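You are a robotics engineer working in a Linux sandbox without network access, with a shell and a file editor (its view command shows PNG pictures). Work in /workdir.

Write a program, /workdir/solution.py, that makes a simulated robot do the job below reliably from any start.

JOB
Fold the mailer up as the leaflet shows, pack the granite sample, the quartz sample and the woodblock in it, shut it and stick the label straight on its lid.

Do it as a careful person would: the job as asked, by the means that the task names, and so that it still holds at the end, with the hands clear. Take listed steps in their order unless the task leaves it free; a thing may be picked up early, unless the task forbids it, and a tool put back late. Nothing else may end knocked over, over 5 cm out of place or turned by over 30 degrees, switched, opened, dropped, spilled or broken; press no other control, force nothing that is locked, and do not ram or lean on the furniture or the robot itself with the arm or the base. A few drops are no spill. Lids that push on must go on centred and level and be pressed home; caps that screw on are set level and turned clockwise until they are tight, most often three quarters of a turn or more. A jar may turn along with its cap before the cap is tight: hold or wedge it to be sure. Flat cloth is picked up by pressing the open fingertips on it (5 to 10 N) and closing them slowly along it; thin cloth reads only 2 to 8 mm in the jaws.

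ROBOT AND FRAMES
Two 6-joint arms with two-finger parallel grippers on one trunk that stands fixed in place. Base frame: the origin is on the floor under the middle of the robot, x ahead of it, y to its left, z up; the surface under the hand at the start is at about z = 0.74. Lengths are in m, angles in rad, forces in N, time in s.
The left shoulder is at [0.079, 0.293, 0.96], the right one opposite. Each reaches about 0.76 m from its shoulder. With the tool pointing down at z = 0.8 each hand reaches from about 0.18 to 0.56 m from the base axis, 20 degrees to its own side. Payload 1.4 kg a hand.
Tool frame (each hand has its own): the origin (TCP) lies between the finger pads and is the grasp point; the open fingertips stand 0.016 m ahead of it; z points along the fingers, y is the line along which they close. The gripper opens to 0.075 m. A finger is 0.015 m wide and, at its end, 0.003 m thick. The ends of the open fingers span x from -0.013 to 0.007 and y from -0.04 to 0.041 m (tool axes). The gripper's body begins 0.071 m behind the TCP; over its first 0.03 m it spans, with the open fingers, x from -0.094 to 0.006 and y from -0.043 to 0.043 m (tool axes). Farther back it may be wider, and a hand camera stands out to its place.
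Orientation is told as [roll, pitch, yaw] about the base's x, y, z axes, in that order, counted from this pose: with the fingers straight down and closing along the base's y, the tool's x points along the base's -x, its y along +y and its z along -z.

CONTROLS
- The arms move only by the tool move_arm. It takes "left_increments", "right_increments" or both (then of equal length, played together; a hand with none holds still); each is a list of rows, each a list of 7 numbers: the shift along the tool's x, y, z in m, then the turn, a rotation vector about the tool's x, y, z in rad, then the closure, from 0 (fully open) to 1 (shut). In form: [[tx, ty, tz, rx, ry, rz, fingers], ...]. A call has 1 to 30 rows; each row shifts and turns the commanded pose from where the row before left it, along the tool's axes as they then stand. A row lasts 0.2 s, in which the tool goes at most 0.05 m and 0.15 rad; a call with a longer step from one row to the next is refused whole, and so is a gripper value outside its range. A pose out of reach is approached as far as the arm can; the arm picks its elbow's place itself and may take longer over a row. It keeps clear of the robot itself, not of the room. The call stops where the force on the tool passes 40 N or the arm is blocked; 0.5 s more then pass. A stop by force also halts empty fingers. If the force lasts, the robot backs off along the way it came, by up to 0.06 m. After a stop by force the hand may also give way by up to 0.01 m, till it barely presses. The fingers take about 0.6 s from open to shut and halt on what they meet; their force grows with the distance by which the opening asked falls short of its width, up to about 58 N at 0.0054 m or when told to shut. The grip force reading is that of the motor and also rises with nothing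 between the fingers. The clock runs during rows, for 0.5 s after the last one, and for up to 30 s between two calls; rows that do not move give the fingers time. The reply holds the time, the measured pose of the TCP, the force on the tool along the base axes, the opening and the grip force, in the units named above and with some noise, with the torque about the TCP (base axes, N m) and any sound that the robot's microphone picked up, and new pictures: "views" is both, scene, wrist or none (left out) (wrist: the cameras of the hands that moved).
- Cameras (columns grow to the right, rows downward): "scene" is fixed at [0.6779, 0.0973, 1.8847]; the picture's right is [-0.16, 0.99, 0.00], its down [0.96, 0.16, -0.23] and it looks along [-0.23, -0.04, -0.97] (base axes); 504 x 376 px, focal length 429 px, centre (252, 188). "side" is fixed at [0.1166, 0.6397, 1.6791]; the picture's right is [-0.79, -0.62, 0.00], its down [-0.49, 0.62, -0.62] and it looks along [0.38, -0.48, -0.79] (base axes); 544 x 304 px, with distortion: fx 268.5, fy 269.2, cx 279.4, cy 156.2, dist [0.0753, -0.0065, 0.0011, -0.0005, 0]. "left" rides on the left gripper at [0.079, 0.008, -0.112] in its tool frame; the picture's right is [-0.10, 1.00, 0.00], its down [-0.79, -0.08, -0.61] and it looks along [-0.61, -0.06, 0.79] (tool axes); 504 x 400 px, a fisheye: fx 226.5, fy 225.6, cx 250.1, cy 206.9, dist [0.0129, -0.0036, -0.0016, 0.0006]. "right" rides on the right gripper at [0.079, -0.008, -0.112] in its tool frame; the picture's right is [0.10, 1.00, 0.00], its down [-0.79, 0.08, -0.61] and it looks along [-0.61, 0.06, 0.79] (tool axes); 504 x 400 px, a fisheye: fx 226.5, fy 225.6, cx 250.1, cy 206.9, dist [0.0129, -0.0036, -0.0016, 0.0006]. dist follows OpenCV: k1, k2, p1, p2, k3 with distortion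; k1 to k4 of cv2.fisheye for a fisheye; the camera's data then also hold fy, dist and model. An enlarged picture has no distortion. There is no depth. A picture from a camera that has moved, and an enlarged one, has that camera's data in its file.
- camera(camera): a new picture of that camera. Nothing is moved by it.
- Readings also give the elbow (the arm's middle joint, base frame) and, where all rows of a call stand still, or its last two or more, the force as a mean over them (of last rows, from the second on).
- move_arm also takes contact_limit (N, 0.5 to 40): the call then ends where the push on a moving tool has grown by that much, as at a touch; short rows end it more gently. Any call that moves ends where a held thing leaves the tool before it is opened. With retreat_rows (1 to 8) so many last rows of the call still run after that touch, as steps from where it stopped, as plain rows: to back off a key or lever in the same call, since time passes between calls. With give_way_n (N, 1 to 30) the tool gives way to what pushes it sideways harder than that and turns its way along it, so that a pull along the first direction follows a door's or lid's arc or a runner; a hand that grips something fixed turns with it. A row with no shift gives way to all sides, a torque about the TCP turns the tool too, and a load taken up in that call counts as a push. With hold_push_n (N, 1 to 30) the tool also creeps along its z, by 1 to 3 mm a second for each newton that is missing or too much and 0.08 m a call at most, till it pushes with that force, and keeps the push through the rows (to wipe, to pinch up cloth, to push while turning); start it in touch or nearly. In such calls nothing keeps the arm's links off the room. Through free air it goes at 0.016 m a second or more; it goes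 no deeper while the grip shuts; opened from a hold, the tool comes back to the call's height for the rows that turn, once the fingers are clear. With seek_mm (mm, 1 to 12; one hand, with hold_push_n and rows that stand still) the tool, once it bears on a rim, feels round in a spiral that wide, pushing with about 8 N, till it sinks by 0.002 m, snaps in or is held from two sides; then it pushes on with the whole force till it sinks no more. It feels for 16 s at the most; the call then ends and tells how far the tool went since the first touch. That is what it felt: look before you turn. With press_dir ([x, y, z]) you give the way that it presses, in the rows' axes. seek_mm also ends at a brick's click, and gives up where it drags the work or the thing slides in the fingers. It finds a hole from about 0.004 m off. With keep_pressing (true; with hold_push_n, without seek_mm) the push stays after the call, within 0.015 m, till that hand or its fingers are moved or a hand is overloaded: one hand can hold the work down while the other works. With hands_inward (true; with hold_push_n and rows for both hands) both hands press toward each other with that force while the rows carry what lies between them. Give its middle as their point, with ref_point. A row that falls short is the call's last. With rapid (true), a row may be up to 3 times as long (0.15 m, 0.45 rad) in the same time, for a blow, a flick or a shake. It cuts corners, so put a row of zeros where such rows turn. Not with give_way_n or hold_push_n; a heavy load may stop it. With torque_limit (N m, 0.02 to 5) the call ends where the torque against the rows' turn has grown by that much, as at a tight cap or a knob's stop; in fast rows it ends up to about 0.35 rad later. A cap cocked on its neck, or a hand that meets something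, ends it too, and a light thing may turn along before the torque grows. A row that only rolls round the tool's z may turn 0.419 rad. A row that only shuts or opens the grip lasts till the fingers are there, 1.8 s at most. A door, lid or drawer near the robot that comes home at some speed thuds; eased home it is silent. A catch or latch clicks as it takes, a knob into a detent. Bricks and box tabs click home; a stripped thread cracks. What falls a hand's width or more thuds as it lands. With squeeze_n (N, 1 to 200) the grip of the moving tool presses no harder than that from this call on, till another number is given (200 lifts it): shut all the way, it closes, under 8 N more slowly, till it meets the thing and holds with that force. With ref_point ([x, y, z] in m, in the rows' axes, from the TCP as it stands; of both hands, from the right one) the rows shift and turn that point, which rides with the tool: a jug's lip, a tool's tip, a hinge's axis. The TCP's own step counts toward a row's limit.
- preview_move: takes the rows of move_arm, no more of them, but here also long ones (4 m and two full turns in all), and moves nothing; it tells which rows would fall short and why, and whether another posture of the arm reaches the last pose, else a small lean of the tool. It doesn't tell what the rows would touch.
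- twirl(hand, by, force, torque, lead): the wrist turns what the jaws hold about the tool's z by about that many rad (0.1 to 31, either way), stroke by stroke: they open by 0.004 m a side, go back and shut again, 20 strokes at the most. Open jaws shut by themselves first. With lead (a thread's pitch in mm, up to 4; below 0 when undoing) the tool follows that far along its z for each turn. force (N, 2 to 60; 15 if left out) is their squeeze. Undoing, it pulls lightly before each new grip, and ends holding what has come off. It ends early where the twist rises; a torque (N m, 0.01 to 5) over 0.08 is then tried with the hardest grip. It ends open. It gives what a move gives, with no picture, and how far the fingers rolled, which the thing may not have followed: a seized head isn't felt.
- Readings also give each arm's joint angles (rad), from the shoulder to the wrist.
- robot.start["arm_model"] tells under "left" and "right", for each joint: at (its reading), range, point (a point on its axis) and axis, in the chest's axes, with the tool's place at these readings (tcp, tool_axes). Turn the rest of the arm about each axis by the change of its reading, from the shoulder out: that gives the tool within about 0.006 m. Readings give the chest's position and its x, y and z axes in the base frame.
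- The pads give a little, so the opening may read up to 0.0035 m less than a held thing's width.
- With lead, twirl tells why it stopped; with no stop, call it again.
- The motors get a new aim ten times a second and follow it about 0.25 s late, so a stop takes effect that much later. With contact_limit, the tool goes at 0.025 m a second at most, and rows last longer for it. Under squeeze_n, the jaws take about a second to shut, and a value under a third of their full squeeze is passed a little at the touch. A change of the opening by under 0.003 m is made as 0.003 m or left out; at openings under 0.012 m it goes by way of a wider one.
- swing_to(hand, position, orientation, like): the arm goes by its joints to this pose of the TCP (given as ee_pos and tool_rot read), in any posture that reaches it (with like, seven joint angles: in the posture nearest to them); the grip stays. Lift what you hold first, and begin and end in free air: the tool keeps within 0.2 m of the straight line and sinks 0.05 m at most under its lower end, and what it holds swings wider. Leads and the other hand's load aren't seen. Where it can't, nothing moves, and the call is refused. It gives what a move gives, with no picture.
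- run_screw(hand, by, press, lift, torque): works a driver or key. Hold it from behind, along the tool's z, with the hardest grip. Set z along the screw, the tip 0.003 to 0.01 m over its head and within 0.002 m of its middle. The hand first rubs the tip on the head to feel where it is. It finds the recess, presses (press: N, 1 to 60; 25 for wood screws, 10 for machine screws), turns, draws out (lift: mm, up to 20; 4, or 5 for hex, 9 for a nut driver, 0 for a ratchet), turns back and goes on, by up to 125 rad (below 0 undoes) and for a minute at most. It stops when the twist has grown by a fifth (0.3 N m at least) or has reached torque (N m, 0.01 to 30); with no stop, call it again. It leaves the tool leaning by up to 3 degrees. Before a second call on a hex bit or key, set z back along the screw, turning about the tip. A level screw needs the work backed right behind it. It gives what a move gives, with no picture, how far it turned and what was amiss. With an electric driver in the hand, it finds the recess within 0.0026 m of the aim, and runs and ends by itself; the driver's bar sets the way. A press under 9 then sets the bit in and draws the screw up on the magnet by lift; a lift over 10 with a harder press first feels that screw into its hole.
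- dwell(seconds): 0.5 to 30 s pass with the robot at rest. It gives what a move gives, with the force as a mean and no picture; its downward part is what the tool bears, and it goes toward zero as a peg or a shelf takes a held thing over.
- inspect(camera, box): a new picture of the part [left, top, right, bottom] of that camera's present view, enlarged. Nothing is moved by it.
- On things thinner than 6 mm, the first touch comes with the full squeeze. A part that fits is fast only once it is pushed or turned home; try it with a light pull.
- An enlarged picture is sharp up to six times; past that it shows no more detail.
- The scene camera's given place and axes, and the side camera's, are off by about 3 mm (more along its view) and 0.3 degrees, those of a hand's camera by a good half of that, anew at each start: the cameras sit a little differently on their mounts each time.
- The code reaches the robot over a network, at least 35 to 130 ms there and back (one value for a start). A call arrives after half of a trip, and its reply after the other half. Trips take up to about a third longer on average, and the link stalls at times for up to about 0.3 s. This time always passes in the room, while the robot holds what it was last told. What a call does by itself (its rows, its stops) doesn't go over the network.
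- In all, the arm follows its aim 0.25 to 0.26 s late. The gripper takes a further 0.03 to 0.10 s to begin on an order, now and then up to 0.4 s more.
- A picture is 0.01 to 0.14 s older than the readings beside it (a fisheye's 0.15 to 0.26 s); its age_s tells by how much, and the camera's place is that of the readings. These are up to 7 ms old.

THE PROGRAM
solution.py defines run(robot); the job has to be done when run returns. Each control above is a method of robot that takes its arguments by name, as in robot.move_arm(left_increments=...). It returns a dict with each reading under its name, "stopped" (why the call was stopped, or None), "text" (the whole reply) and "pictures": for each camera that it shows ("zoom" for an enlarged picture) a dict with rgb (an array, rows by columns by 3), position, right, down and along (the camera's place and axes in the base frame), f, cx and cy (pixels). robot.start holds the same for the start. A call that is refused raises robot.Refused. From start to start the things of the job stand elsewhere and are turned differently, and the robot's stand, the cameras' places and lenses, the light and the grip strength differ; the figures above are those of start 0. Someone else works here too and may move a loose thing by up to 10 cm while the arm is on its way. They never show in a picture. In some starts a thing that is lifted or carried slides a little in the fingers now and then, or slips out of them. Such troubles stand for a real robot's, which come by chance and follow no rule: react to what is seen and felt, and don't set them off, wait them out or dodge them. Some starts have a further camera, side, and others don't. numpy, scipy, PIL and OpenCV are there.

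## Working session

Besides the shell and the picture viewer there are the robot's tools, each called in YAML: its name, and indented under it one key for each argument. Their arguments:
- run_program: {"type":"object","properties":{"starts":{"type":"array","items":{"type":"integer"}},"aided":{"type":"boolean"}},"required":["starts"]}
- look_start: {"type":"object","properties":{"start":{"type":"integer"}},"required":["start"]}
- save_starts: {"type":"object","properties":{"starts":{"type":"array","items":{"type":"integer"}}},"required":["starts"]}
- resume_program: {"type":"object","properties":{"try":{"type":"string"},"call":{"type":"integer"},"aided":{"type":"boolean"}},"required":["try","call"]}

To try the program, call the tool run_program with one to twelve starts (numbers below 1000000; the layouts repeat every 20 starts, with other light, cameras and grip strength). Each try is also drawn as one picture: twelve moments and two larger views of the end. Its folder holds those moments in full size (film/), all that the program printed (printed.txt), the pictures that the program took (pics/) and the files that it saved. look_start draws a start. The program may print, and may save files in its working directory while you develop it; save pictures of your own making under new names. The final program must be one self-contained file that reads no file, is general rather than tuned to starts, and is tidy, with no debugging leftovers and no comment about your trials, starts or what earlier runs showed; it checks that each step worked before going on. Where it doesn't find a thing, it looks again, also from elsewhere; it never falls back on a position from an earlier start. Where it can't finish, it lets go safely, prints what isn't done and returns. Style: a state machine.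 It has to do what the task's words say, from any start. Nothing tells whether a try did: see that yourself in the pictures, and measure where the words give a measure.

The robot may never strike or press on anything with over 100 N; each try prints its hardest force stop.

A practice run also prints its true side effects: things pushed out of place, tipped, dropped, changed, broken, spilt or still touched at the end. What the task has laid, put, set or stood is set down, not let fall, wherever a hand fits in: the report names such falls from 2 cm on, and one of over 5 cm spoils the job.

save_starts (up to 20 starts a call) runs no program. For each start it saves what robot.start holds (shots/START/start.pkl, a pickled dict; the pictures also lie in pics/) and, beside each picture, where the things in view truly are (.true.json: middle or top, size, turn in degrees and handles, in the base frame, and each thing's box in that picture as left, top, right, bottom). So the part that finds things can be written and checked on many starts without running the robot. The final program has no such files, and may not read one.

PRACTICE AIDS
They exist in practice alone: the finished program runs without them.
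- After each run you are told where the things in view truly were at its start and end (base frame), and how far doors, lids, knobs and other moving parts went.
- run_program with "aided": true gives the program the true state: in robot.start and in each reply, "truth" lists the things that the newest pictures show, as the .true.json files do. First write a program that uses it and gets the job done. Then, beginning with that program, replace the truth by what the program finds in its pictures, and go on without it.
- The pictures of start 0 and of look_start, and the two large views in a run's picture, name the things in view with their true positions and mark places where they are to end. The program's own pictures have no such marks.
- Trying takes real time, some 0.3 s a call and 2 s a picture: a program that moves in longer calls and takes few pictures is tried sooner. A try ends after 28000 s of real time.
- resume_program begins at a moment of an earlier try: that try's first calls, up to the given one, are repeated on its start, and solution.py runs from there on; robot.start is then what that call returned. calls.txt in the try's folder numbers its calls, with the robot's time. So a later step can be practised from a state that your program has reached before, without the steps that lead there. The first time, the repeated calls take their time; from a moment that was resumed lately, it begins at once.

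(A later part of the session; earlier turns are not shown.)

run_program:
  starts: [17,8,12,2,3]
  aided: true

```text
start 17: the program ran to its end; ended at 81 s after 52 calls; force stops 0; side effects: sample box is still touched; sample box front is still touched; sample box left front ear is still touched; picture: runs/011_start17/film.png
truly, at the start (base frame, m): mailer middle [0.449, 0.017, 0.741], turned -102.0 degrees; granite sample middle [0.299, 0.302, 0.749], turned 5.0 degrees; mailer inside top [0.453, 0.017, 0.743], turned -102.0 degrees; quartz sample middle [0.437, 0.355, 0.749], turned 76.0 degrees; woodblock middle [0.316, -0.298, 0.749], turned 171.0 degrees; label middle [0.524, -0.238, 0.815], turned -121.0 degrees; mailer left front ear middle [0.388, 0.16, 0.741], turned to -0.0 degrees (shut 90.0, open 0.0); mailer right front ear middle [0.335, -0.087, 0.741], turned to -0.0 degrees (shut 90.0, open 0.0); mailer left outer wall middle [0.477, 0.149, 0.741], turned to -0.0 degrees (shut 90.0, open 0.0); mailer left wall top middle [0.485, 0.183, 0.741], turned to 0.0 degrees (shut 90.0, open 0.0); mailer front wall middle [0.361, 0.036, 0.741], turned to 0.0 degrees (shut 90.0, open 0.0); mailer left inner wall middle [0.492, 0.217, 0.741], turned to 0.0 degrees (shut 90.0, open 0.0); mailer right outer wall middle [0.42, -0.115, 0.741], turned to -0.0 degrees (shut 90.0, open 0.0); mailer right wall top middle [0.413, -0.149, 0.741], turned to 0.0 degrees (shut 90.0, open 0.0); mailer right inner wall middle [0.406, -0.182, 0.741], turned to 0.0 degrees (shut 90.0, open 0.0); mailer left back ear middle [0.563, 0.122, 0.741], turned to 0.0 degrees (shut 90.0, open 0.0)
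truly, at the end (base frame, m): mailer middle [0.449, 0.017, 0.741], turned -102.0 degrees; granite sample middle [0.299, 0.302, 0.749], turned 5.0 degrees; mailer inside top [0.453, 0.016, 0.743], turned -102.0 degrees; quartz sample middle [0.437, 0.355, 0.749], turned 76.0 degrees; woodblock middle [0.316, -0.298, 0.749], turned 171.0 degrees; label middle [0.524, -0.238, 0.815], turned -121.0 degrees; mailer left front ear middle [0.388, 0.159, 0.745], turned to 6.8 degrees (shut 90.0, open 0.0); mailer right outer wall middle [0.42, -0.115, 0.742], turned to 0.0 degrees (shut 90.0, open 0.0); mailer right front ear middle [0.335, -0.087, 0.741], turned to 0.0 degrees (shut 90.0, open 0.0); mailer left outer wall middle [0.477, 0.149, 0.742], turned to -0.0 degrees (shut 90.0, open 0.0); mailer right wall top middle [0.413, -0.149, 0.742], turned to -0.0 degrees (shut 90.0, open 0.0); mailer left wall top middle [0.484, 0.183, 0.742], turned to -0.0 degrees (shut 90.0, open 0.0); mailer left inner wall middle [0.491, 0.217, 0.742], turned to -0.0 degrees (shut 90.0, open 0.0); mailer front wall middle [0.36, 0.036, 0.741], turned to 0.0 degrees (shut 90.0, open 0.0); mailer right inner wall middle [0.406, -0.182, 0.742], turned to -0.0 degrees (shut 90.0, open 0.0); mailer right back ear middle [0.509, -0.125, 0.741], turned to 0.0 degrees (shut 90.0, open 0.0)
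truly, parts that move: mailer left front ear turns from 90 (shut) to 0 (open) degrees: -0 at the start, -0 to 9.3 on the way, 6.8 at the end; mailer right front ear turns from 90 (shut) to 0 (open) degrees: -0 at the start, -0 to -0 on the way, 0 at the end; mailer left outer wall turns from 90 (shut) to 0 (open) degrees: -0 at the start, -0 to -0 on the way, -0 at the end; mailer left wall top turns from 90 (shut) to 0 (open) degrees: 0 at the start, 0 to 0 on the way, -0 at the end; mailer front wall turns from 90 (shut) to 0 (open) degrees: 0 at the start, 0 to 0 on the way, 0 at the end; mailer left inner wall turns from 90 (shut) to 0 (open) degrees: 0 at the start, 0 to 0 on the way, -0 at the end; mailer right outer wall turns from 90 (shut) to 0 (open) degrees: -0 at the start, -0 to -0 on the way, 0 at the end; mailer right wall top turns from 90 (shut) to 0 (open) degrees: 0 at the start, 0 to 0 on the way, -0 at the end

start 8: the program ran to its end; ended at 80 s after 52 calls; force stops 0; side effects: sample box back is still touched; sample box left back ear is still touched; picture: runs/011_start8/film.png
truly, at the start (base frame, m): mailer middle [0.34, 0.088, 0.741], turned -82.0 degrees; granite sample middle [0.36, 0.367, 0.749], turned 77.0 degrees; mailer inside top [0.344, 0.089, 0.743], turned -82.0 degrees; quartz sample middle [0.473, 0.328, 0.749], turned -34.0 degrees; woodblock middle [0.359, -0.371, 0.749], turned 57.0 degrees; label middle [0.478, -0.317, 0.815], turned -82.0 degrees; mailer left front ear middle [0.234, 0.201, 0.741], turned to -0.0 degrees (shut 90.0, open 0.0); mailer left outer wall middle [0.321, 0.222, 0.741], turned to -0.0 degrees (shut 90.0, open 0.0); mailer front wall middle [0.25, 0.076, 0.741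], turned to -0.0 degrees (shut 90.0, open 0.0); mailer left wall top middle [0.316, 0.256, 0.741], turned to 0.0 degrees (shut 90.0, open 0.0); mailer right front ear middle [0.269, -0.049, 0.741], turned to -0.0 degrees (shut 90.0, open 0.0); mailer left inner wall middle [0.311, 0.29, 0.741], turned to 0.0 degrees (shut 90.0, open 0.0); mailer left back ear middle [0.41, 0.226, 0.741], turned to 0.0 degrees (shut 90.0, open 0.0); mailer back wall middle [0.43, 0.101, 0.741], turned to -0.0 degrees (shut 90.0, open 0.0); mailer right wall top middle [0.363, -0.08, 0.741], turned to 0.0 degrees (shut 90.0, open 0.0); mailer right outer wall middle [0.359, -0.046, 0.741], turned to -0.0 degrees (shut 90.0, open 0.0)
truly, at the end (base frame, m): mailer middle [0.343, 0.09, 0.742], turned -83.0 degrees; granite sample middle [0.36, 0.367, 0.749], turned 77.0 degrees; mailer inside top [0.347, 0.09, 0.743], turned -83.0 degrees; quartz sample middle [0.473, 0.328, 0.749], turned -34.0 degrees; woodblock middle [0.359, -0.371, 0.749], turned 57.0 degrees; label middle [0.478, -0.317, 0.815], turned -82.0 degrees; mailer left back ear middle [0.415, 0.226, 0.746], turned to 9.7 degrees (shut 90.0, open 0.0); mailer right outer wall middle [0.36, -0.044, 0.742], turned to 0.5 degrees (shut 90.0, open 0.0); mailer right back ear middle [0.447, -0.024, 0.742], turned to 0.5 degrees (shut 90.0, open 0.0); mailer right wall top middle [0.364, -0.079, 0.742], turned to -0.0 degrees (shut 90.0, open 0.0); mailer left lid wing middle [0.507, 0.227, 0.742], turned to -0.0 degrees (shut 90.0, open 0.0); mailer left outer wall middle [0.326, 0.224, 0.742], turned to -0.0 degrees (shut 90.0, open 0.0); mailer right inner wall middle [0.368, -0.113, 0.742], turned to -0.0 degrees (shut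 90.0, open 0.0); mailer left wall top middle [0.321, 0.258, 0.742], turned to -0.0 degrees (shut 90.0, open 0.0); mailer back wall middle [0.433, 0.101, 0.741], turned to 0.1 degrees (shut 90.0, open 0.0); mailer right front ear middle [0.27, -0.047, 0.742], turned to 0.2 degrees (shut 90.0, open 0.0)
truly, parts that move: mailer left front ear turns from 90 (shut) to 0 (open) degrees: -0 at the start, -0 to -0 on the way, -0 at the end; mailer left outer wall turns from 90 (shut) to 0 (open) degrees: -0 at the start, -0 to -0 on the way, -0 at the end; mailer front wall turns from 90 (shut) to 0 (open) degrees: -0 at the start, -0 to -0 on the way, -0 at the end; mailer left wall top turns from 90 (shut) to 0 (open) degrees: 0 at the start, 0 to 0 on the way, -0 at the end; mailer right front ear turns from 90 (shut) to 0 (open) degrees: -0 at the start, -0 to 0.2 on the way, 0.2 at the end; mailer left inner wall turns from 90 (shut) to 0 (open) degrees: 0 at the start, 0 to 0 on the way, -0 at the end; mailer left back ear turns from 90 (shut) to 0 (open) degrees: 0 at the start, 0 to 10.2 on the way, 9.7 at the end; mailer back wall turns from 90 (shut) to 0 (open) degrees: -0 at the start, -0 to 0.1 on the way, 0.1 at the end

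start 12: the program ran to its end; ended at 81 s after 52 calls; force stops 0; side effects: sample box is still touched; sample box left inner is still touched; picture: runs/011_start12/film.png
truly, at the start (base frame, m): mailer middle [0.426, 0.05, 0.741], turned -74.0 degrees; granite sample middle [0.358, 0.374, 0.749], turned 96.0 degrees; mailer inside top [0.43, 0.052, 0.743], turned -74.0 degrees; quartz sample middle [0.451, 0.307, 0.749], turned 0.0 degrees; woodblock middle [0.331, -0.282, 0.749], turned -76.0 degrees; label middle [0.525, -0.244, 0.815], turned -72.0 degrees; mailer left front ear middle [0.305, 0.147, 0.741], turned to -0.0 degrees (shut 90.0, open 0.0); mailer left outer wall middle [0.389, 0.18, 0.741], turned to -0.0 degrees (shut 90.0, open 0.0); mailer left wall top middle [0.379, 0.214, 0.741], turned to 0.0 degrees (shut 90.0, open 0.0); mailer left inner wall middle [0.37, 0.247, 0.741], turned to 0.0 degrees (shut 90.0, open 0.0); mailer front wall middle [0.339, 0.026, 0.741], turned to 0.0 degrees (shut 90.0, open 0.0); mailer right front ear middle [0.375, -0.095, 0.741], turned to -0.0 degrees (shut 90.0, open 0.0); mailer left back ear middle [0.477, 0.196, 0.741], turned to 0.0 degrees (shut 90.0, open 0.0); mailer back wall middle [0.513, 0.075, 0.741], turned to -0.0 degrees (shut 90.0, open 0.0); mailer right outer wall middle [0.463, -0.079, 0.741], turned to -0.0 degrees (shut 90.0, open 0.0); mailer right wall top middle [0.473, -0.113, 0.741], turned to 0.0 degrees (shut 90.0, open 0.0)
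truly, at the end (base frame, m): mailer middle [0.427, 0.05, 0.741], turned -74.0 degrees; granite sample middle [0.358, 0.374, 0.749], turned 96.0 degrees; mailer inside top [0.43, 0.051, 0.743], turned -74.0 degrees; quartz sample middle [0.451, 0.307, 0.749], turned 0.0 degrees; woodblock middle [0.331, -0.282, 0.749], turned -76.0 degrees; label middle [0.525, -0.244, 0.815], turned -72.0 degrees; mailer left inner wall middle [0.37, 0.246, 0.749], turned to 1.3 degrees (shut 90.0, open 0.0); mailer left wall top middle [0.379, 0.213, 0.745], turned to 1.6 degrees (shut 90.0, open 0.0); mailer right outer wall middle [0.464, -0.08, 0.742], turned to 0.0 degrees (shut 90.0, open 0.0); mailer left outer wall middle [0.389, 0.18, 0.743], turned to 3.2 degrees (shut 90.0, open 0.0); mailer right wall top middle [0.474, -0.113, 0.742], turned to -0.0 degrees (shut 90.0, open 0.0); mailer right back ear middle [0.547, -0.046, 0.742], turned to 0.0 degrees (shut 90.0, open 0.0); mailer right front ear middle [0.376, -0.096, 0.742], turned to 0.0 degrees (shut 90.0, open 0.0); mailer left back ear middle [0.477, 0.196, 0.742], turned to 0.0 degrees (shut 90.0, open 0.0); mailer back wall middle [0.514, 0.075, 0.741], turned to 0.0 degrees (shut 90.0, open 0.0); mailer front wall middle [0.34, 0.025, 0.742], turned to -0.0 degrees (shut 90.0, open 0.0)
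truly, parts that move: mailer left front ear turns from 90 (shut) to 0 (open) degrees: -0 at the start, -0 to -0 on the way, -0 at the end; mailer left outer wall turns from 90 (shut) to 0 (open) degrees: -0 at the start, -0 to 3.5 on the way, 3.2 at the end; mailer left wall top turns from 90 (shut) to 0 (open) degrees: 0 at the start, 0 to 2.2 on the way, 1.6 at the end; mailer left inner wall turns from 90 (shut) to 0 (open) degrees: 0 at the start, 0 to 1.9 on the way, 1.3 at the end; mailer front wall turns from 90 (shut) to 0 (open) degrees: 0 at the start, 0 to 0 on the way, -0 at the end; mailer right front ear turns from 90 (shut) to 0 (open) degrees: -0 at the start, -0 to -0 on the way, 0 at the end; mailer left back ear turns from 90 (shut) to 0 (open) degrees: 0 at the start, 0 to 0 on the way, 0 at the end; mailer back wall turns from 90 (shut) to 0 (open) degrees: -0 at the start, -0 to -0 on the way, 0 at the end

start 2: the program ran to its end; ended at 81 s after 52 calls; force stops 0; side effects: sample box front is still touched; sample box back is still touched; sample box lid is still touched; picture: runs/011_start2/film.png
truly, at the start (base frame, m): mailer middle [0.415, 0.061, 0.741], turned -70.0 degrees; granite sample middle [0.54, 0.474, 0.749], turned 45.0 degrees; mailer inside top [0.418, 0.063, 0.743], turned -70.0 degrees; quartz sample middle [0.612, 0.324, 0.749], turned 15.0 degrees; woodblock middle [0.342, -0.261, 0.749], turned -23.0 degrees; label middle [0.596, -0.253, 0.815], turned -88.0 degrees; mailer right front ear middle [0.373, -0.088, 0.741], turned to -0.0 degrees (shut 90.0, open 0.0); mailer front wall middle [0.33, 0.031, 0.741], turned to 0.0 degrees (shut 90.0, open 0.0); mailer right outer wall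 middle [0.46, -0.066, 0.741], turned to -0.0 degrees (shut 90.0, open 0.0); mailer right wall top middle [0.472, -0.099, 0.741], turned to 0.0 degrees (shut 90.0, open 0.0); mailer right inner wall middle [0.484, -0.131, 0.741], turned to 0.0 degrees (shut 90.0, open 0.0); mailer right back ear middle [0.541, -0.027, 0.741], turned to 0.0 degrees (shut 90.0, open 0.0); mailer left front ear middle [0.288, 0.15, 0.741], turned to -0.0 degrees (shut 90.0, open 0.0); mailer back wall middle [0.5, 0.092, 0.741], turned to -0.0 degrees (shut 90.0, open 0.0); mailer left inner wall middle [0.345, 0.253, 0.741], turned to 0.0 degrees (shut 90.0, open 0.0); mailer left outer wall middle [0.369, 0.188, 0.741], turned to -0.0 degrees (shut 90.0, open 0.0)
truly, at the end (base frame, m): mailer middle [0.415, 0.061, 0.743], turned -70.0 degrees; granite sample middle [0.54, 0.474, 0.749], turned 45.0 degrees; mailer inside top [0.419, 0.063, 0.745], turned -70.0 degrees; quartz sample middle [0.612, 0.324, 0.749], turned 15.0 degrees; woodblock middle [0.342, -0.261, 0.749], turned -23.0 degrees; label middle [0.596, -0.253, 0.815], turned -88.0 degrees; mailer front wall middle [0.33, 0.031, 0.746], turned to 0.1 degrees (shut 90.0, open 0.0); mailer back wall middle [0.501, 0.092, 0.741], turned to 1.8 degrees (shut 90.0, open 0.0); mailer lid middle [0.584, 0.122, 0.741], turned to 0.0 degrees (shut 90.0, open 0.0); mailer left back ear middle [0.456, 0.21, 0.742], turned to 0.1 degrees (shut 90.0, open 0.0); mailer left lid wing middle [0.546, 0.231, 0.742], turned to 0.2 degrees (shut 90.0, open 0.0); mailer right front ear middle [0.374, -0.087, 0.746], turned to 0.0 degrees (shut 90.0, open 0.0); mailer left front ear middle [0.289, 0.15, 0.746], turned to 0.0 degrees (shut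 90.0, open 0.0); mailer right back ear middle [0.542, -0.027, 0.742], turned to 0.1 degrees (shut 90.0, open 0.0); mailer right lid wing middle [0.624, 0.014, 0.742], turned to 0.2 degrees (shut 90.0, open 0.0); mailer tuck flap middle [0.664, 0.151, 0.741], turned to 0.0 degrees (shut 90.0, open 0.0)
truly, parts that move: mailer right front ear turns from 90 (shut) to 0 (open) degrees: -0 at the start, -0 to -0 on the way, 0 at the end; mailer front wall turns from 90 (shut) to 0 (open) degrees: 0 at the start, -0.2 to 0.7 on the way, 0.1 at the end; mailer right outer wall turns from 90 (shut) to 0 (open) degrees: -0 at the start, -0 to -0 on the way, 0 at the end; mailer right wall top turns from 90 (shut) to 0 (open) degrees: 0 at the start, 0 to 0 on the way, 0 at the end; mailer right inner wall turns from 90 (shut) to 0 (open) degrees: 0 at the start, 0 to 0 on the way, 0 at the end; mailer right back ear turns from 90 (shut) to 0 (open) degrees: 0 at the start, 0 to 0.1 on the way, 0.1 at the end; mailer left front ear turns from 90 (shut) to 0 (open) degrees: -0 at the start, -0 to -0 on the way, 0 at the end; mailer back wall turns from 90 (shut) to 0 (open) degrees: -0 at the start, -0 to 2.2 on the way, 1.8 at the end

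start 3: the program ran to its end; ended at 83 s after 52 calls; force stops 0; side effects: sample box is still touched; sample box right inner is still touched; picture: runs/011_start3/film.png
truly, at the start (base frame, m): mailer middle [0.454, -0.037, 0.741], turned -106.0 degrees; granite sample middle [0.538, 0.384, 0.749], turned -96.0 degrees; mailer inside top [0.458, -0.038, 0.743], turned -106.0 degrees; quartz sample middle [0.627, 0.218, 0.749], turned 64.0 degrees; woodblock middle [0.433, -0.449, 0.749], turned -84.0 degrees; label middle [0.567, -0.387, 0.815], turned -88.0 degrees; mailer right inner wall middle [0.398, -0.233, 0.741], turned to 0.0 degrees (shut 90.0, open 0.0); mailer right wall top middle [0.407, -0.2, 0.741], turned to 0.0 degrees (shut 90.0, open 0.0); mailer right front ear middle [0.334, -0.133, 0.741], turned to -0.0 degrees (shut 90.0, open 0.0); mailer right outer wall middle [0.417, -0.167, 0.741], turned to -0.0 degrees (shut 90.0, open 0.0); mailer right back ear middle [0.505, -0.183, 0.741], turned to 0.0 degrees (shut 90.0, open 0.0); mailer front wall middle [0.368, -0.012, 0.741], turned to 0.0 degrees (shut 90.0, open 0.0); mailer back wall middle [0.541, -0.062, 0.741], turned to -0.0 degrees (shut 90.0, open 0.0); mailer right lid wing middle [0.595, -0.198, 0.741], turned to 0.0 degrees (shut 90.0, open 0.0); label feeder middle [0.61, -0.385, 0.777], turned -88.0 degrees; mailer lid middle [0.627, -0.087, 0.741], turned to -0.0 degrees (shut 90.0, open 0.0)
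truly, at the end (base frame, m): mailer middle [0.455, -0.036, 0.741], turned -106.0 degrees; granite sample middle [0.538, 0.384, 0.749], turned -96.0 degrees; mailer inside top [0.459, -0.037, 0.743], turned -106.0 degrees; quartz sample middle [0.627, 0.218, 0.749], turned 64.0 degrees; woodblock middle [0.433, -0.449, 0.749], turned -84.0 degrees; label middle [0.567, -0.387, 0.815], turned -88.0 degrees; mailer right inner wall middle [0.398, -0.231, 0.75], turned to 1.6 degrees (shut 90.0, open 0.0); mailer right wall top middle [0.407, -0.199, 0.746], turned to 1.9 degrees (shut 90.0, open 0.0); mailer left outer wall middle [0.493, 0.094, 0.742], turned to 0.0 degrees (shut 90.0, open 0.0); mailer right outer wall middle [0.417, -0.165, 0.743], turned to 3.5 degrees (shut 90.0, open 0.0); mailer left wall top middle [0.502, 0.127, 0.742], turned to -0.0 degrees (shut 90.0, open 0.0); mailer left back ear middle [0.576, 0.061, 0.742], turned to 0.0 degrees (shut 90.0, open 0.0); mailer left front ear middle [0.405, 0.11, 0.742], turned to 0.0 degrees (shut 90.0, open 0.0); mailer right back ear middle [0.505, -0.182, 0.742], turned to 0.0 degrees (shut 90.0, open 0.0); mailer back wall middle [0.542, -0.061, 0.742], turned to 0.0 degrees (shut 90.0, open 0.0); mailer front wall middle [0.368, -0.01, 0.742], turned to 0.1 degrees (shut 90.0, open 0.0)
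truly, parts that move: mailer right inner wall turns from 90 (shut) to 0 (open) degrees: 0 at the start, 0 to 2 on the way, 1.6 at the end; mailer right wall top turns from 90 (shut) to 0 (open) degrees: 0 at the start, 0 to 2.3 on the way, 1.9 at the end; mailer right front ear turns from 90 (shut) to 0 (open) degrees: -0 at the start, -0 to -0 on the way, -0 at the end; mailer right outer wall turns from 90 (shut) to 0 (open) degrees: -0 at the start, -0 to 3.7 on the way, 3.5 at the end; mailer right back ear turns from 90 (shut) to 0 (open) degrees: 0 at the start, 0 to 0 on the way, 0 at the end; mailer front wall turns from 90 (shut) to 0 (open) degrees: 0 at the start, 0 to 0.1 on the way, 0.1 at the end; mailer back wall turns from 90 (shut) to 0 (open) degrees: -0 at the start, -0 to -0 on the way, 0 at the end; mailer right lid wing turns from 90 (shut) to 0 (open) degrees: 0 at the start, 0 to 0 on the way, 0 at the end
```

```bash
cd /workdir; for d in runs/011_*; do echo == $d; cat $d/log.txt; done
```

```text
== runs/011_start12
(2, 8, 0, 0) z -1.7 Fz -0.7 | d -3.3 z -1.5 N 1.8 Fz -1.8 | d -3.9 z 8.2 N 1.2 Fz 1.0 => (0.9, 6.5) [0. 0. 1.]
(6, 8, 0, 0) z -1.7 Fz -4.3 | d -5.4 z -1.1 N 5.9 Fz -1.5 #8 | d -5.7 z 8.4 N 4.6 Fz 0.6 => (1.7, 7.5) [0. 0. 1.]
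(2, 8, 10, 12) z 1.9 Fz -6.5 | d -2.8 z 2.7 N 1.8 Fz -3.0 | d -3.1 z 10.1 N 1.1 Fz 0.8 => (1.2, 6.5) [0. 0. 1.]
(6, 8, 10, 12) z 1.6 Fz -8.1 | d -4.8 z 3.0 N 5.0 Fz -0.4 #18 | d -5.4 z 11.6 N 4.9 Fz 0.6 => (1.9, 7.5) [0. 0. 1.]
(2, 20, 0, 0) z -0.1 Fz -7.0 | d -1.2 z 0.6 N 2.3 Fz -3.0 | d -1.5 z 8.3 N 1.3 Fz 1.3 => (1.2, 6.5) [0. 0. 1.]
(6, 20, 0, 0) z -0.1 Fz -7.3 | d -2.7 z 0.9 N 5.9 Fz -1.2 | d -3.3 z 9.5 N 4.6 Fz 0.6 => (1.3, 6.5) [0. 0. 1.]
(2, 20, 10, 12) z 4.6 Fz -9.7 | d -0.6 z 5.7 N 1.3 Fz -1.1 | d -1.3 z 15.1 N 1.6 Fz 1.2 => (1.2, 7.5) [0. 0. 1.]
(6, 20, 10, 12) z 4.4 Fz -9.0 | d -2.7 z 6.5 N 6.2 Fz -0.7 | d -3.3 z 14.6 N 5.0 Fz 1.1 => (1.6, 7.5) [0. 0. 1.]
(4, 35, 0, 0) z 0.7 Fz -6.4 | d 1.3 z 2.0 N 5.7 Fz -4.4 | d 1.1 z 10.3 N 3.7 Fz 0.5 => (1.4, 7.5) [0. 0. 1.]
(4, 8, 10, -12) z 1.7 Fz -5.9 | d -5.4 z 2.7 N 3.0 Fz -1.2 | d -6.3 z 11.5 N 2.7 Fz 0.8 => (1.6, 8.5) [0. 0. 1.]
(4, 8, -10, -12) z -4.8 Fz -5.2 | d -3.6 z -4.5 N 3.3 Fz -2.5 | d -4.1 z 4.2 N 2.4 Fz 0.4 => (1.5, 7.5) [0. 1. 1.]
(4, 8, 0, 25) z -1.1 Fz -6.1 | d -0.6 z -0.2 N 4.6 Fz -1.4 | d -1.2 z 7.7 N 3.5 Fz 0.6 => (1.3, 7.5) [0. 1. 1.]
== runs/011_start17
(2, 8, 0, 0) z 0.3 Fz -3.3 | d 0.0 z 0.4 N 2.1 Fz -1.9 | d -0.4 z 9.4 N 1.8 Fz 1.3 => (9.0, 4.5) [0. 0. 1.]
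(6, 8, 0, 0) z 0.4 Fz -5.5 | d -1.5 z 0.7 N 6.8 Fz -1.1 #8 | d -2.2 z 9.3 N 5.7 Fz 0.6 => (8.7, 4.5) [0. 0. 1.]
(2, 8, 10, 12) z -0.3 Fz -6.6 | d 1.0 z 0.2 N 2.3 Fz -1.2 | d 0.6 z 8.7 N 2.1 Fz 0.8 => (8.7, 3.5) [0. 0. 1.]
(6, 8, 10, 12) z -0.3 Fz -5.7 | d -0.4 z -0.1 N 6.8 Fz -2.4 #18 | d -0.8 z 7.7 N 6.1 Fz 0.6 => (7.5, 3.5) [0. 0. 1.]
(2, 20, 0, 0) z -0.7 Fz -6.2 | d -0.4 z -0.6 N 1.8 Fz -2.1 | d -1.0 z 7.0 N 1.8 Fz 0.2 => (7.4, 3.5) [0. 0. 1.]
(6, 20, 0, 0) z -0.8 Fz -5.4 | d -2.2 z -0.3 N 5.9 Fz -2.0 | d -2.6 z 6.9 N 6.3 Fz 0.3 => (7.2, 3.5) [0. 0. 1.]
(2, 20, 10, 12) z -1.6 Fz -5.6 | d 8.1 z -1.3 N 4.8 Fz -4.7 | d -7.1 z 8.5 N 0.2 Fz 0.7 => (0.9, 0.5) [0. 0. 1.]
(6, 20, 10, 12) z -1.7 Fz -8.3 | d -1.1 z -1.4 N 6.6 Fz -2.3 | d -1.5 z 7.4 N 6.0 Fz 0.3 => (9.3, 4.5) [0. 0. 1.]
(4, 35, 0, 0) z -1.6 Fz -5.8 | d -2.5 z -1.0 N 4.3 Fz -1.8 | d -17.1 z 11.9 N 0.5 Fz 0.7 => (0.8, 0.5) [0. 0. 1.]
(4, 8, 10, -12) z 0.2 Fz -7.7 | d -0.0 z 0.3 N 4.8 Fz -1.5 | d -19.3 z 9.8 N -0.0 Fz 0.4 => (-0.0, 0.5) [0. 0. 1.]
(4, 8, -10, -12) z 2.9 Fz -5.6 | d -0.3 z 3.2 N 4.9 Fz -1.6 | d -0.5 z 12.7 N 3.6 Fz 0.2 => (9.3, 4.5) [0. 0. 1.]
(4, 8, 0, 25) z -1.0 Fz -5.9 | d 1.1 z -0.2 N 4.6 Fz -2.7 | d 0.9 z 6.6 N 4.9 Fz 0.8 => (6.8, 3.5) [0. 0. 1.]
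== runs/011_start2
(2, 8, 0, 0) z 1.4 Fz -3.8 | d 1.6 z 1.8 N 2.5 Fz -1.7 | d 1.5 z 9.1 N 2.5 Fz 0.6 => (0.2, 5.5) [0. 0. 4.]
(6, 8, 0, 0) z 1.7 Fz -6.8 | d -0.1 z 1.8 N 6.3 Fz -1.7 #8 | d -0.3 z 8.7 N 6.9 Fz 0.5 => (0.2, 5.5) [0. 0. 4.]
(2, 8, 10, 12) z 1.6 Fz -6.8 | d 3.4 z 2.4 N 3.6 Fz -1.3 | d 3.4 z 9.2 N 2.3 Fz 0.7 => (0.2, 5.5) [0. 0. 4.]
(6, 8, 10, 12) z 1.6 Fz -6.7 | d 2.1 z 2.4 N 8.1 Fz -0.6 #18 | d 1.6 z 8.5 N 6.4 Fz 0.8 => (-0.0, 4.5) [0. 0. 3.]
(2, 20, 0, 0) z 0.2 Fz -5.0 | d 0.8 z 0.7 N 2.9 Fz -1.0 | d 0.4 z 8.3 N 1.9 Fz 1.0 => (0.3, 5.5) [0. 0. 4.]
(6, 20, 0, 0) z 0.1 Fz -6.6 | d -38.4 z 12.8 N -0.3 Fz -0.3 | d -42.8 z 27.2 N -0.5 Fz 0.7 => (-0.0, 0.5) [0. 0. 2.]
(2, 20, 10, 12) z -0.2 Fz -5.9 | d 1.8 z 2.3 N 3.6 Fz -3.6 | d -14.5 z 15.2 N -0.3 Fz 0.7 => (-0.2, 0.5) [0. 0. 2.]
(6, 20, 10, 12) z -0.3 Fz -6.6 | d -41.0 z 16.8 N 0.7 Fz -0.3 | d -48.5 z 32.2 N -0.1 Fz 0.6 => (-0.2, 0.5) [0. 0. 2.]
(4, 35, 0, 0) z -1.6 Fz -5.8 | d -15.5 z 7.5 N 0.1 Fz -0.9 | d -21.9 z 21.8 N -0.1 Fz 1.0 => (-0.2, 0.5) [0. 0. 2.]
(4, 8, 10, -12) z 1.7 Fz -6.3 | d -0.4 z 4.0 N 5.4 Fz -1.4 | d -31.8 z 19.7 N -0.2 Fz 0.5 => (-0.2, 0.5) [0. 0. 2.]
(4, 8, -10, -12) z 4.0 Fz -7.1 | d 0.3 z 4.3 N 5.7 Fz -1.3 | d 0.2 z 10.7 N 3.5 Fz 0.9 => (0.1, 4.5) [0. 0. 3.]
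(4, 8, 0, 25) z 0.6 Fz -5.9 | d 3.4 z 1.3 N 5.4 Fz -2.0 | d 3.0 z 7.6 N 4.7 Fz 0.7 => (0.1, 4.5) [0. 0. 3.]
== runs/011_start3
(2, 8, 0, 0) z -0.9 Fz -3.3 | d -2.6 z -0.3 N 1.7 Fz -1.0 | d -2.9 z 7.5 N 1.8 Fz 1.2 => (0.7, 5.5) [0. 0. 1.]
(6, 8, 0, 0) z -1.0 Fz -4.5 | d -4.9 z -0.3 N 5.7 Fz -1.9 #8 | d -5.4 z 9.2 N 5.2 Fz 0.2 => (1.8, 8.5) [-0.  1.  1.]
(2, 8, 10, 12) z 0.2 Fz -7.5 | d -1.8 z 0.6 N 2.0 Fz -0.7 | d -2.3 z 10.4 N 1.7 Fz 0.8 => (1.3, 8.5) [-0.  1.  1.]
(6, 8, 10, 12) z 0.3 Fz -6.2 | d -3.8 z 0.9 N 6.5 Fz -0.3 #18 | d -4.2 z 9.7 N 5.2 Fz 0.2 => (2.0, 7.5) [-0.  1.  1.]
(2, 20, 0, 0) z -0.2 Fz -7.3 | d -3.1 z 0.4 N 1.4 Fz -1.4 | d -3.7 z 10.1 N 1.1 Fz 0.9 => (1.3, 8.5) [-0.  1.  1.]
(6, 20, 0, 0) z -0.4 Fz -7.2 | d -4.7 z 0.5 N 6.0 Fz -0.9 | d -5.2 z 10.1 N 4.2 Fz 1.0 => (1.6, 7.5) [-1.  1.  1.]
(2, 20, 10, 12) z 1.2 Fz -6.8 | d -2.0 z 2.2 N 1.5 Fz -0.2 | d -2.3 z 11.1 N 1.7 Fz 0.9 => (1.2, 7.5) [-1.  1.  1.]
(6, 20, 10, 12) z 1.0 Fz -5.8 | d -3.5 z 3.2 N 6.3 Fz -0.4 | d -3.9 z 12.3 N 4.7 Fz 0.8 => (1.7, 7.5) [-1.  1.  1.]
(4, 35, 0, 0) z 0.4 Fz -5.0 | d -3.3 z 1.1 N 3.0 Fz -0.6 | d -4.1 z 11.9 N 3.2 Fz 0.2 => (1.8, 8.5) [-1.  1.  1.]
(4, 8, 10, -12) z 0.2 Fz -6.3 | d -4.2 z 0.7 N 4.1 Fz -2.0 | d -4.5 z 10.3 N 3.4 Fz 0.7 => (1.6, 7.5) [-1.  1.  1.]
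(4, 8, -10, -12) z -0.1 Fz -5.2 | d -4.0 z 0.4 N 4.3 Fz -1.4 | d -4.3 z 8.8 N 2.3 Fz 0.6 => (1.3, 7.5) [-1.  1.  1.]
(4, 8, 0, 25) z -0.7 Fz -6.1 | d -2.0 z -0.2 N 4.2 Fz -0.6 | d -2.5 z 8.8 N 3.8 Fz 0.9 => (1.6, 8.5) [-1.  1.  1.]
== runs/011_start8
(2, 8, 0, 0) z -0.3 Fz -3.6 | d 1.2 z -0.1 N 2.9 Fz -0.5 | d -8.3 z 9.8 N 0.4 Fz 0.3 => (0.0, 0.5) [0. 0. 2.]
(6, 8, 0, 0) z -0.2 Fz -7.2 | d -0.0 z 0.0 N 6.7 Fz -1.1 #8 | d -29.2 z 12.6 N -0.4 Fz 0.4 => (0.9, 0.5) [-1.  1.  2.]
(2, 8, 10, 12) z -3.8 Fz -3.7 | d 2.4 z -3.6 N 3.1 Fz -0.6 | d 2.0 z 4.5 N 2.6 Fz 0.9 => (8.6, 4.5) [-1.  1.  2.]
(6, 8, 10, 12) z -3.7 Fz -4.3 | d 1.3 z -3.5 N 7.0 Fz -1.6 #18 | d 0.5 z 6.2 N 6.2 Fz 0.1 => (10.2, 4.5) [-1.  1.  2.]
(2, 20, 0, 0) z -0.1 Fz -4.5 | d -1.2 z -0.3 N 1.6 Fz -0.6 | d -7.8 z 11.3 N 0.4 Fz 0.6 => (0.2, 0.5) [-1.  1.  2.]
(6, 20, 0, 0) z -0.3 Fz -4.9 | d -2.1 z 0.1 N 6.1 Fz -1.4 | d -26.3 z 14.4 N 0.1 Fz 0.4 => (0.1, 0.5) [-1.  1.  2.]
(2, 20, 10, 12) z -4.9 Fz -5.9 | d 0.3 z -5.1 N 2.2 Fz -2.7 | d -6.5 z 6.0 N 0.2 Fz 0.6 => (0.3, 0.5) [-1.  2.  2.]
(6, 20, 10, 12) z -5.1 Fz -3.6 | d -0.9 z -5.0 N 6.9 Fz -4.2 | d -1.6 z 4.1 N 5.6 Fz 0.6 => (9.1, 4.5) [-1.  2.  2.]
(4, 35, 0, 0) z 1.2 Fz -6.2 | d -4.5 z 2.3 N 2.7 Fz -0.1 | d -16.8 z 17.1 N -0.2 Fz 0.6 => (-0.0, 0.5) [-2.  2.  2.]
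(4, 8, 10, -12) z -4.0 Fz -3.5 | d 1.6 z -3.8 N 4.4 Fz -2.7 | d -19.7 z 8.6 N -0.1 Fz 0.4 => (-0.0, 0.5) [-2.  3.  2.]
(4, 8, -10, -12) z 4.9 Fz -7.1 | d 1.9 z 5.1 N 4.7 Fz -1.8 | d 1.3 z 13.9 N 4.6 Fz 1.0 => (9.5, 4.5) [-2.  3.  2.]
(4, 8, 0, 25) z -0.8 Fz -5.7 | d 1.4 z -0.6 N 4.7 Fz -1.3 | d 0.8 z 8.8 N 4.7 Fz 0.7 => (9.7, 4.5) [-2.  3.  2.]
```

```bash
cd /workdir
ls runs/011_start8/pics | head -20; python3 tools/mont.py view/m.png 3 1 runs/011_start8/pics/*7_left.png runs/011_start8/pics/*008_zoom.png runs/011_start8/pics/*018_zoom.png 2>&1 | tail -1; cat tools/mont.py
```

```text
000_left.json
000_left.png
000_right.json
000_right.png
000_scene.json
000_scene.png
000_side.json
000_side.png
005_left.json
005_left.png
009_left.json
009_left.png
010_zoom.json
010_zoom.png
012_left.json
012_left.png
017_left.json
017_left.png
021_left.json
021_left.png
FileNotFoundError: [Errno 2] No such file or directory: 'runs/011_start8/pics/*008_zoom.png'
import sys
from PIL import Image
# usage: mont.py out cols scale files...
out,cols,sc=sys.argv[1],int(sys.argv[2]),float(sys.argv[3]); fs=sys.argv[4:]
ims=[Image.open(f).convert('RGB') for f in fs]
ims=[i.resize((int(i.width*sc),int(i.height*sc)),Image.LANCZOS) for i in ims]
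W=max(i.width for i in ims);H=max(i.height for i in ims)
rows=(len(ims)+cols-1)//cols
m=Image.new('RGB',(W*cols,H*rows))
from PIL import ImageDraw
for k,i in enumerate(ims):
    ImageDraw.Draw(i).text((3,3),fs[k].split('/')[-1],fill=(255,255,0))
    m.paste(i,((k%cols)*W,(k//cols)*H))
m.save(out)
```

```bash
cd /workdir; python3 tools/mont.py view/m.png 3 0.9 runs/011_start8/pics/009_left.png runs/011_start8/pics/010_zoom.png runs/011_start8/pics/022_zoom.png runs/011_start12/pics/009_left.png runs/011_start12/pics/010_zoom.png runs/011_start12/pics/022_zoom.png
```

```text
(no output)
```

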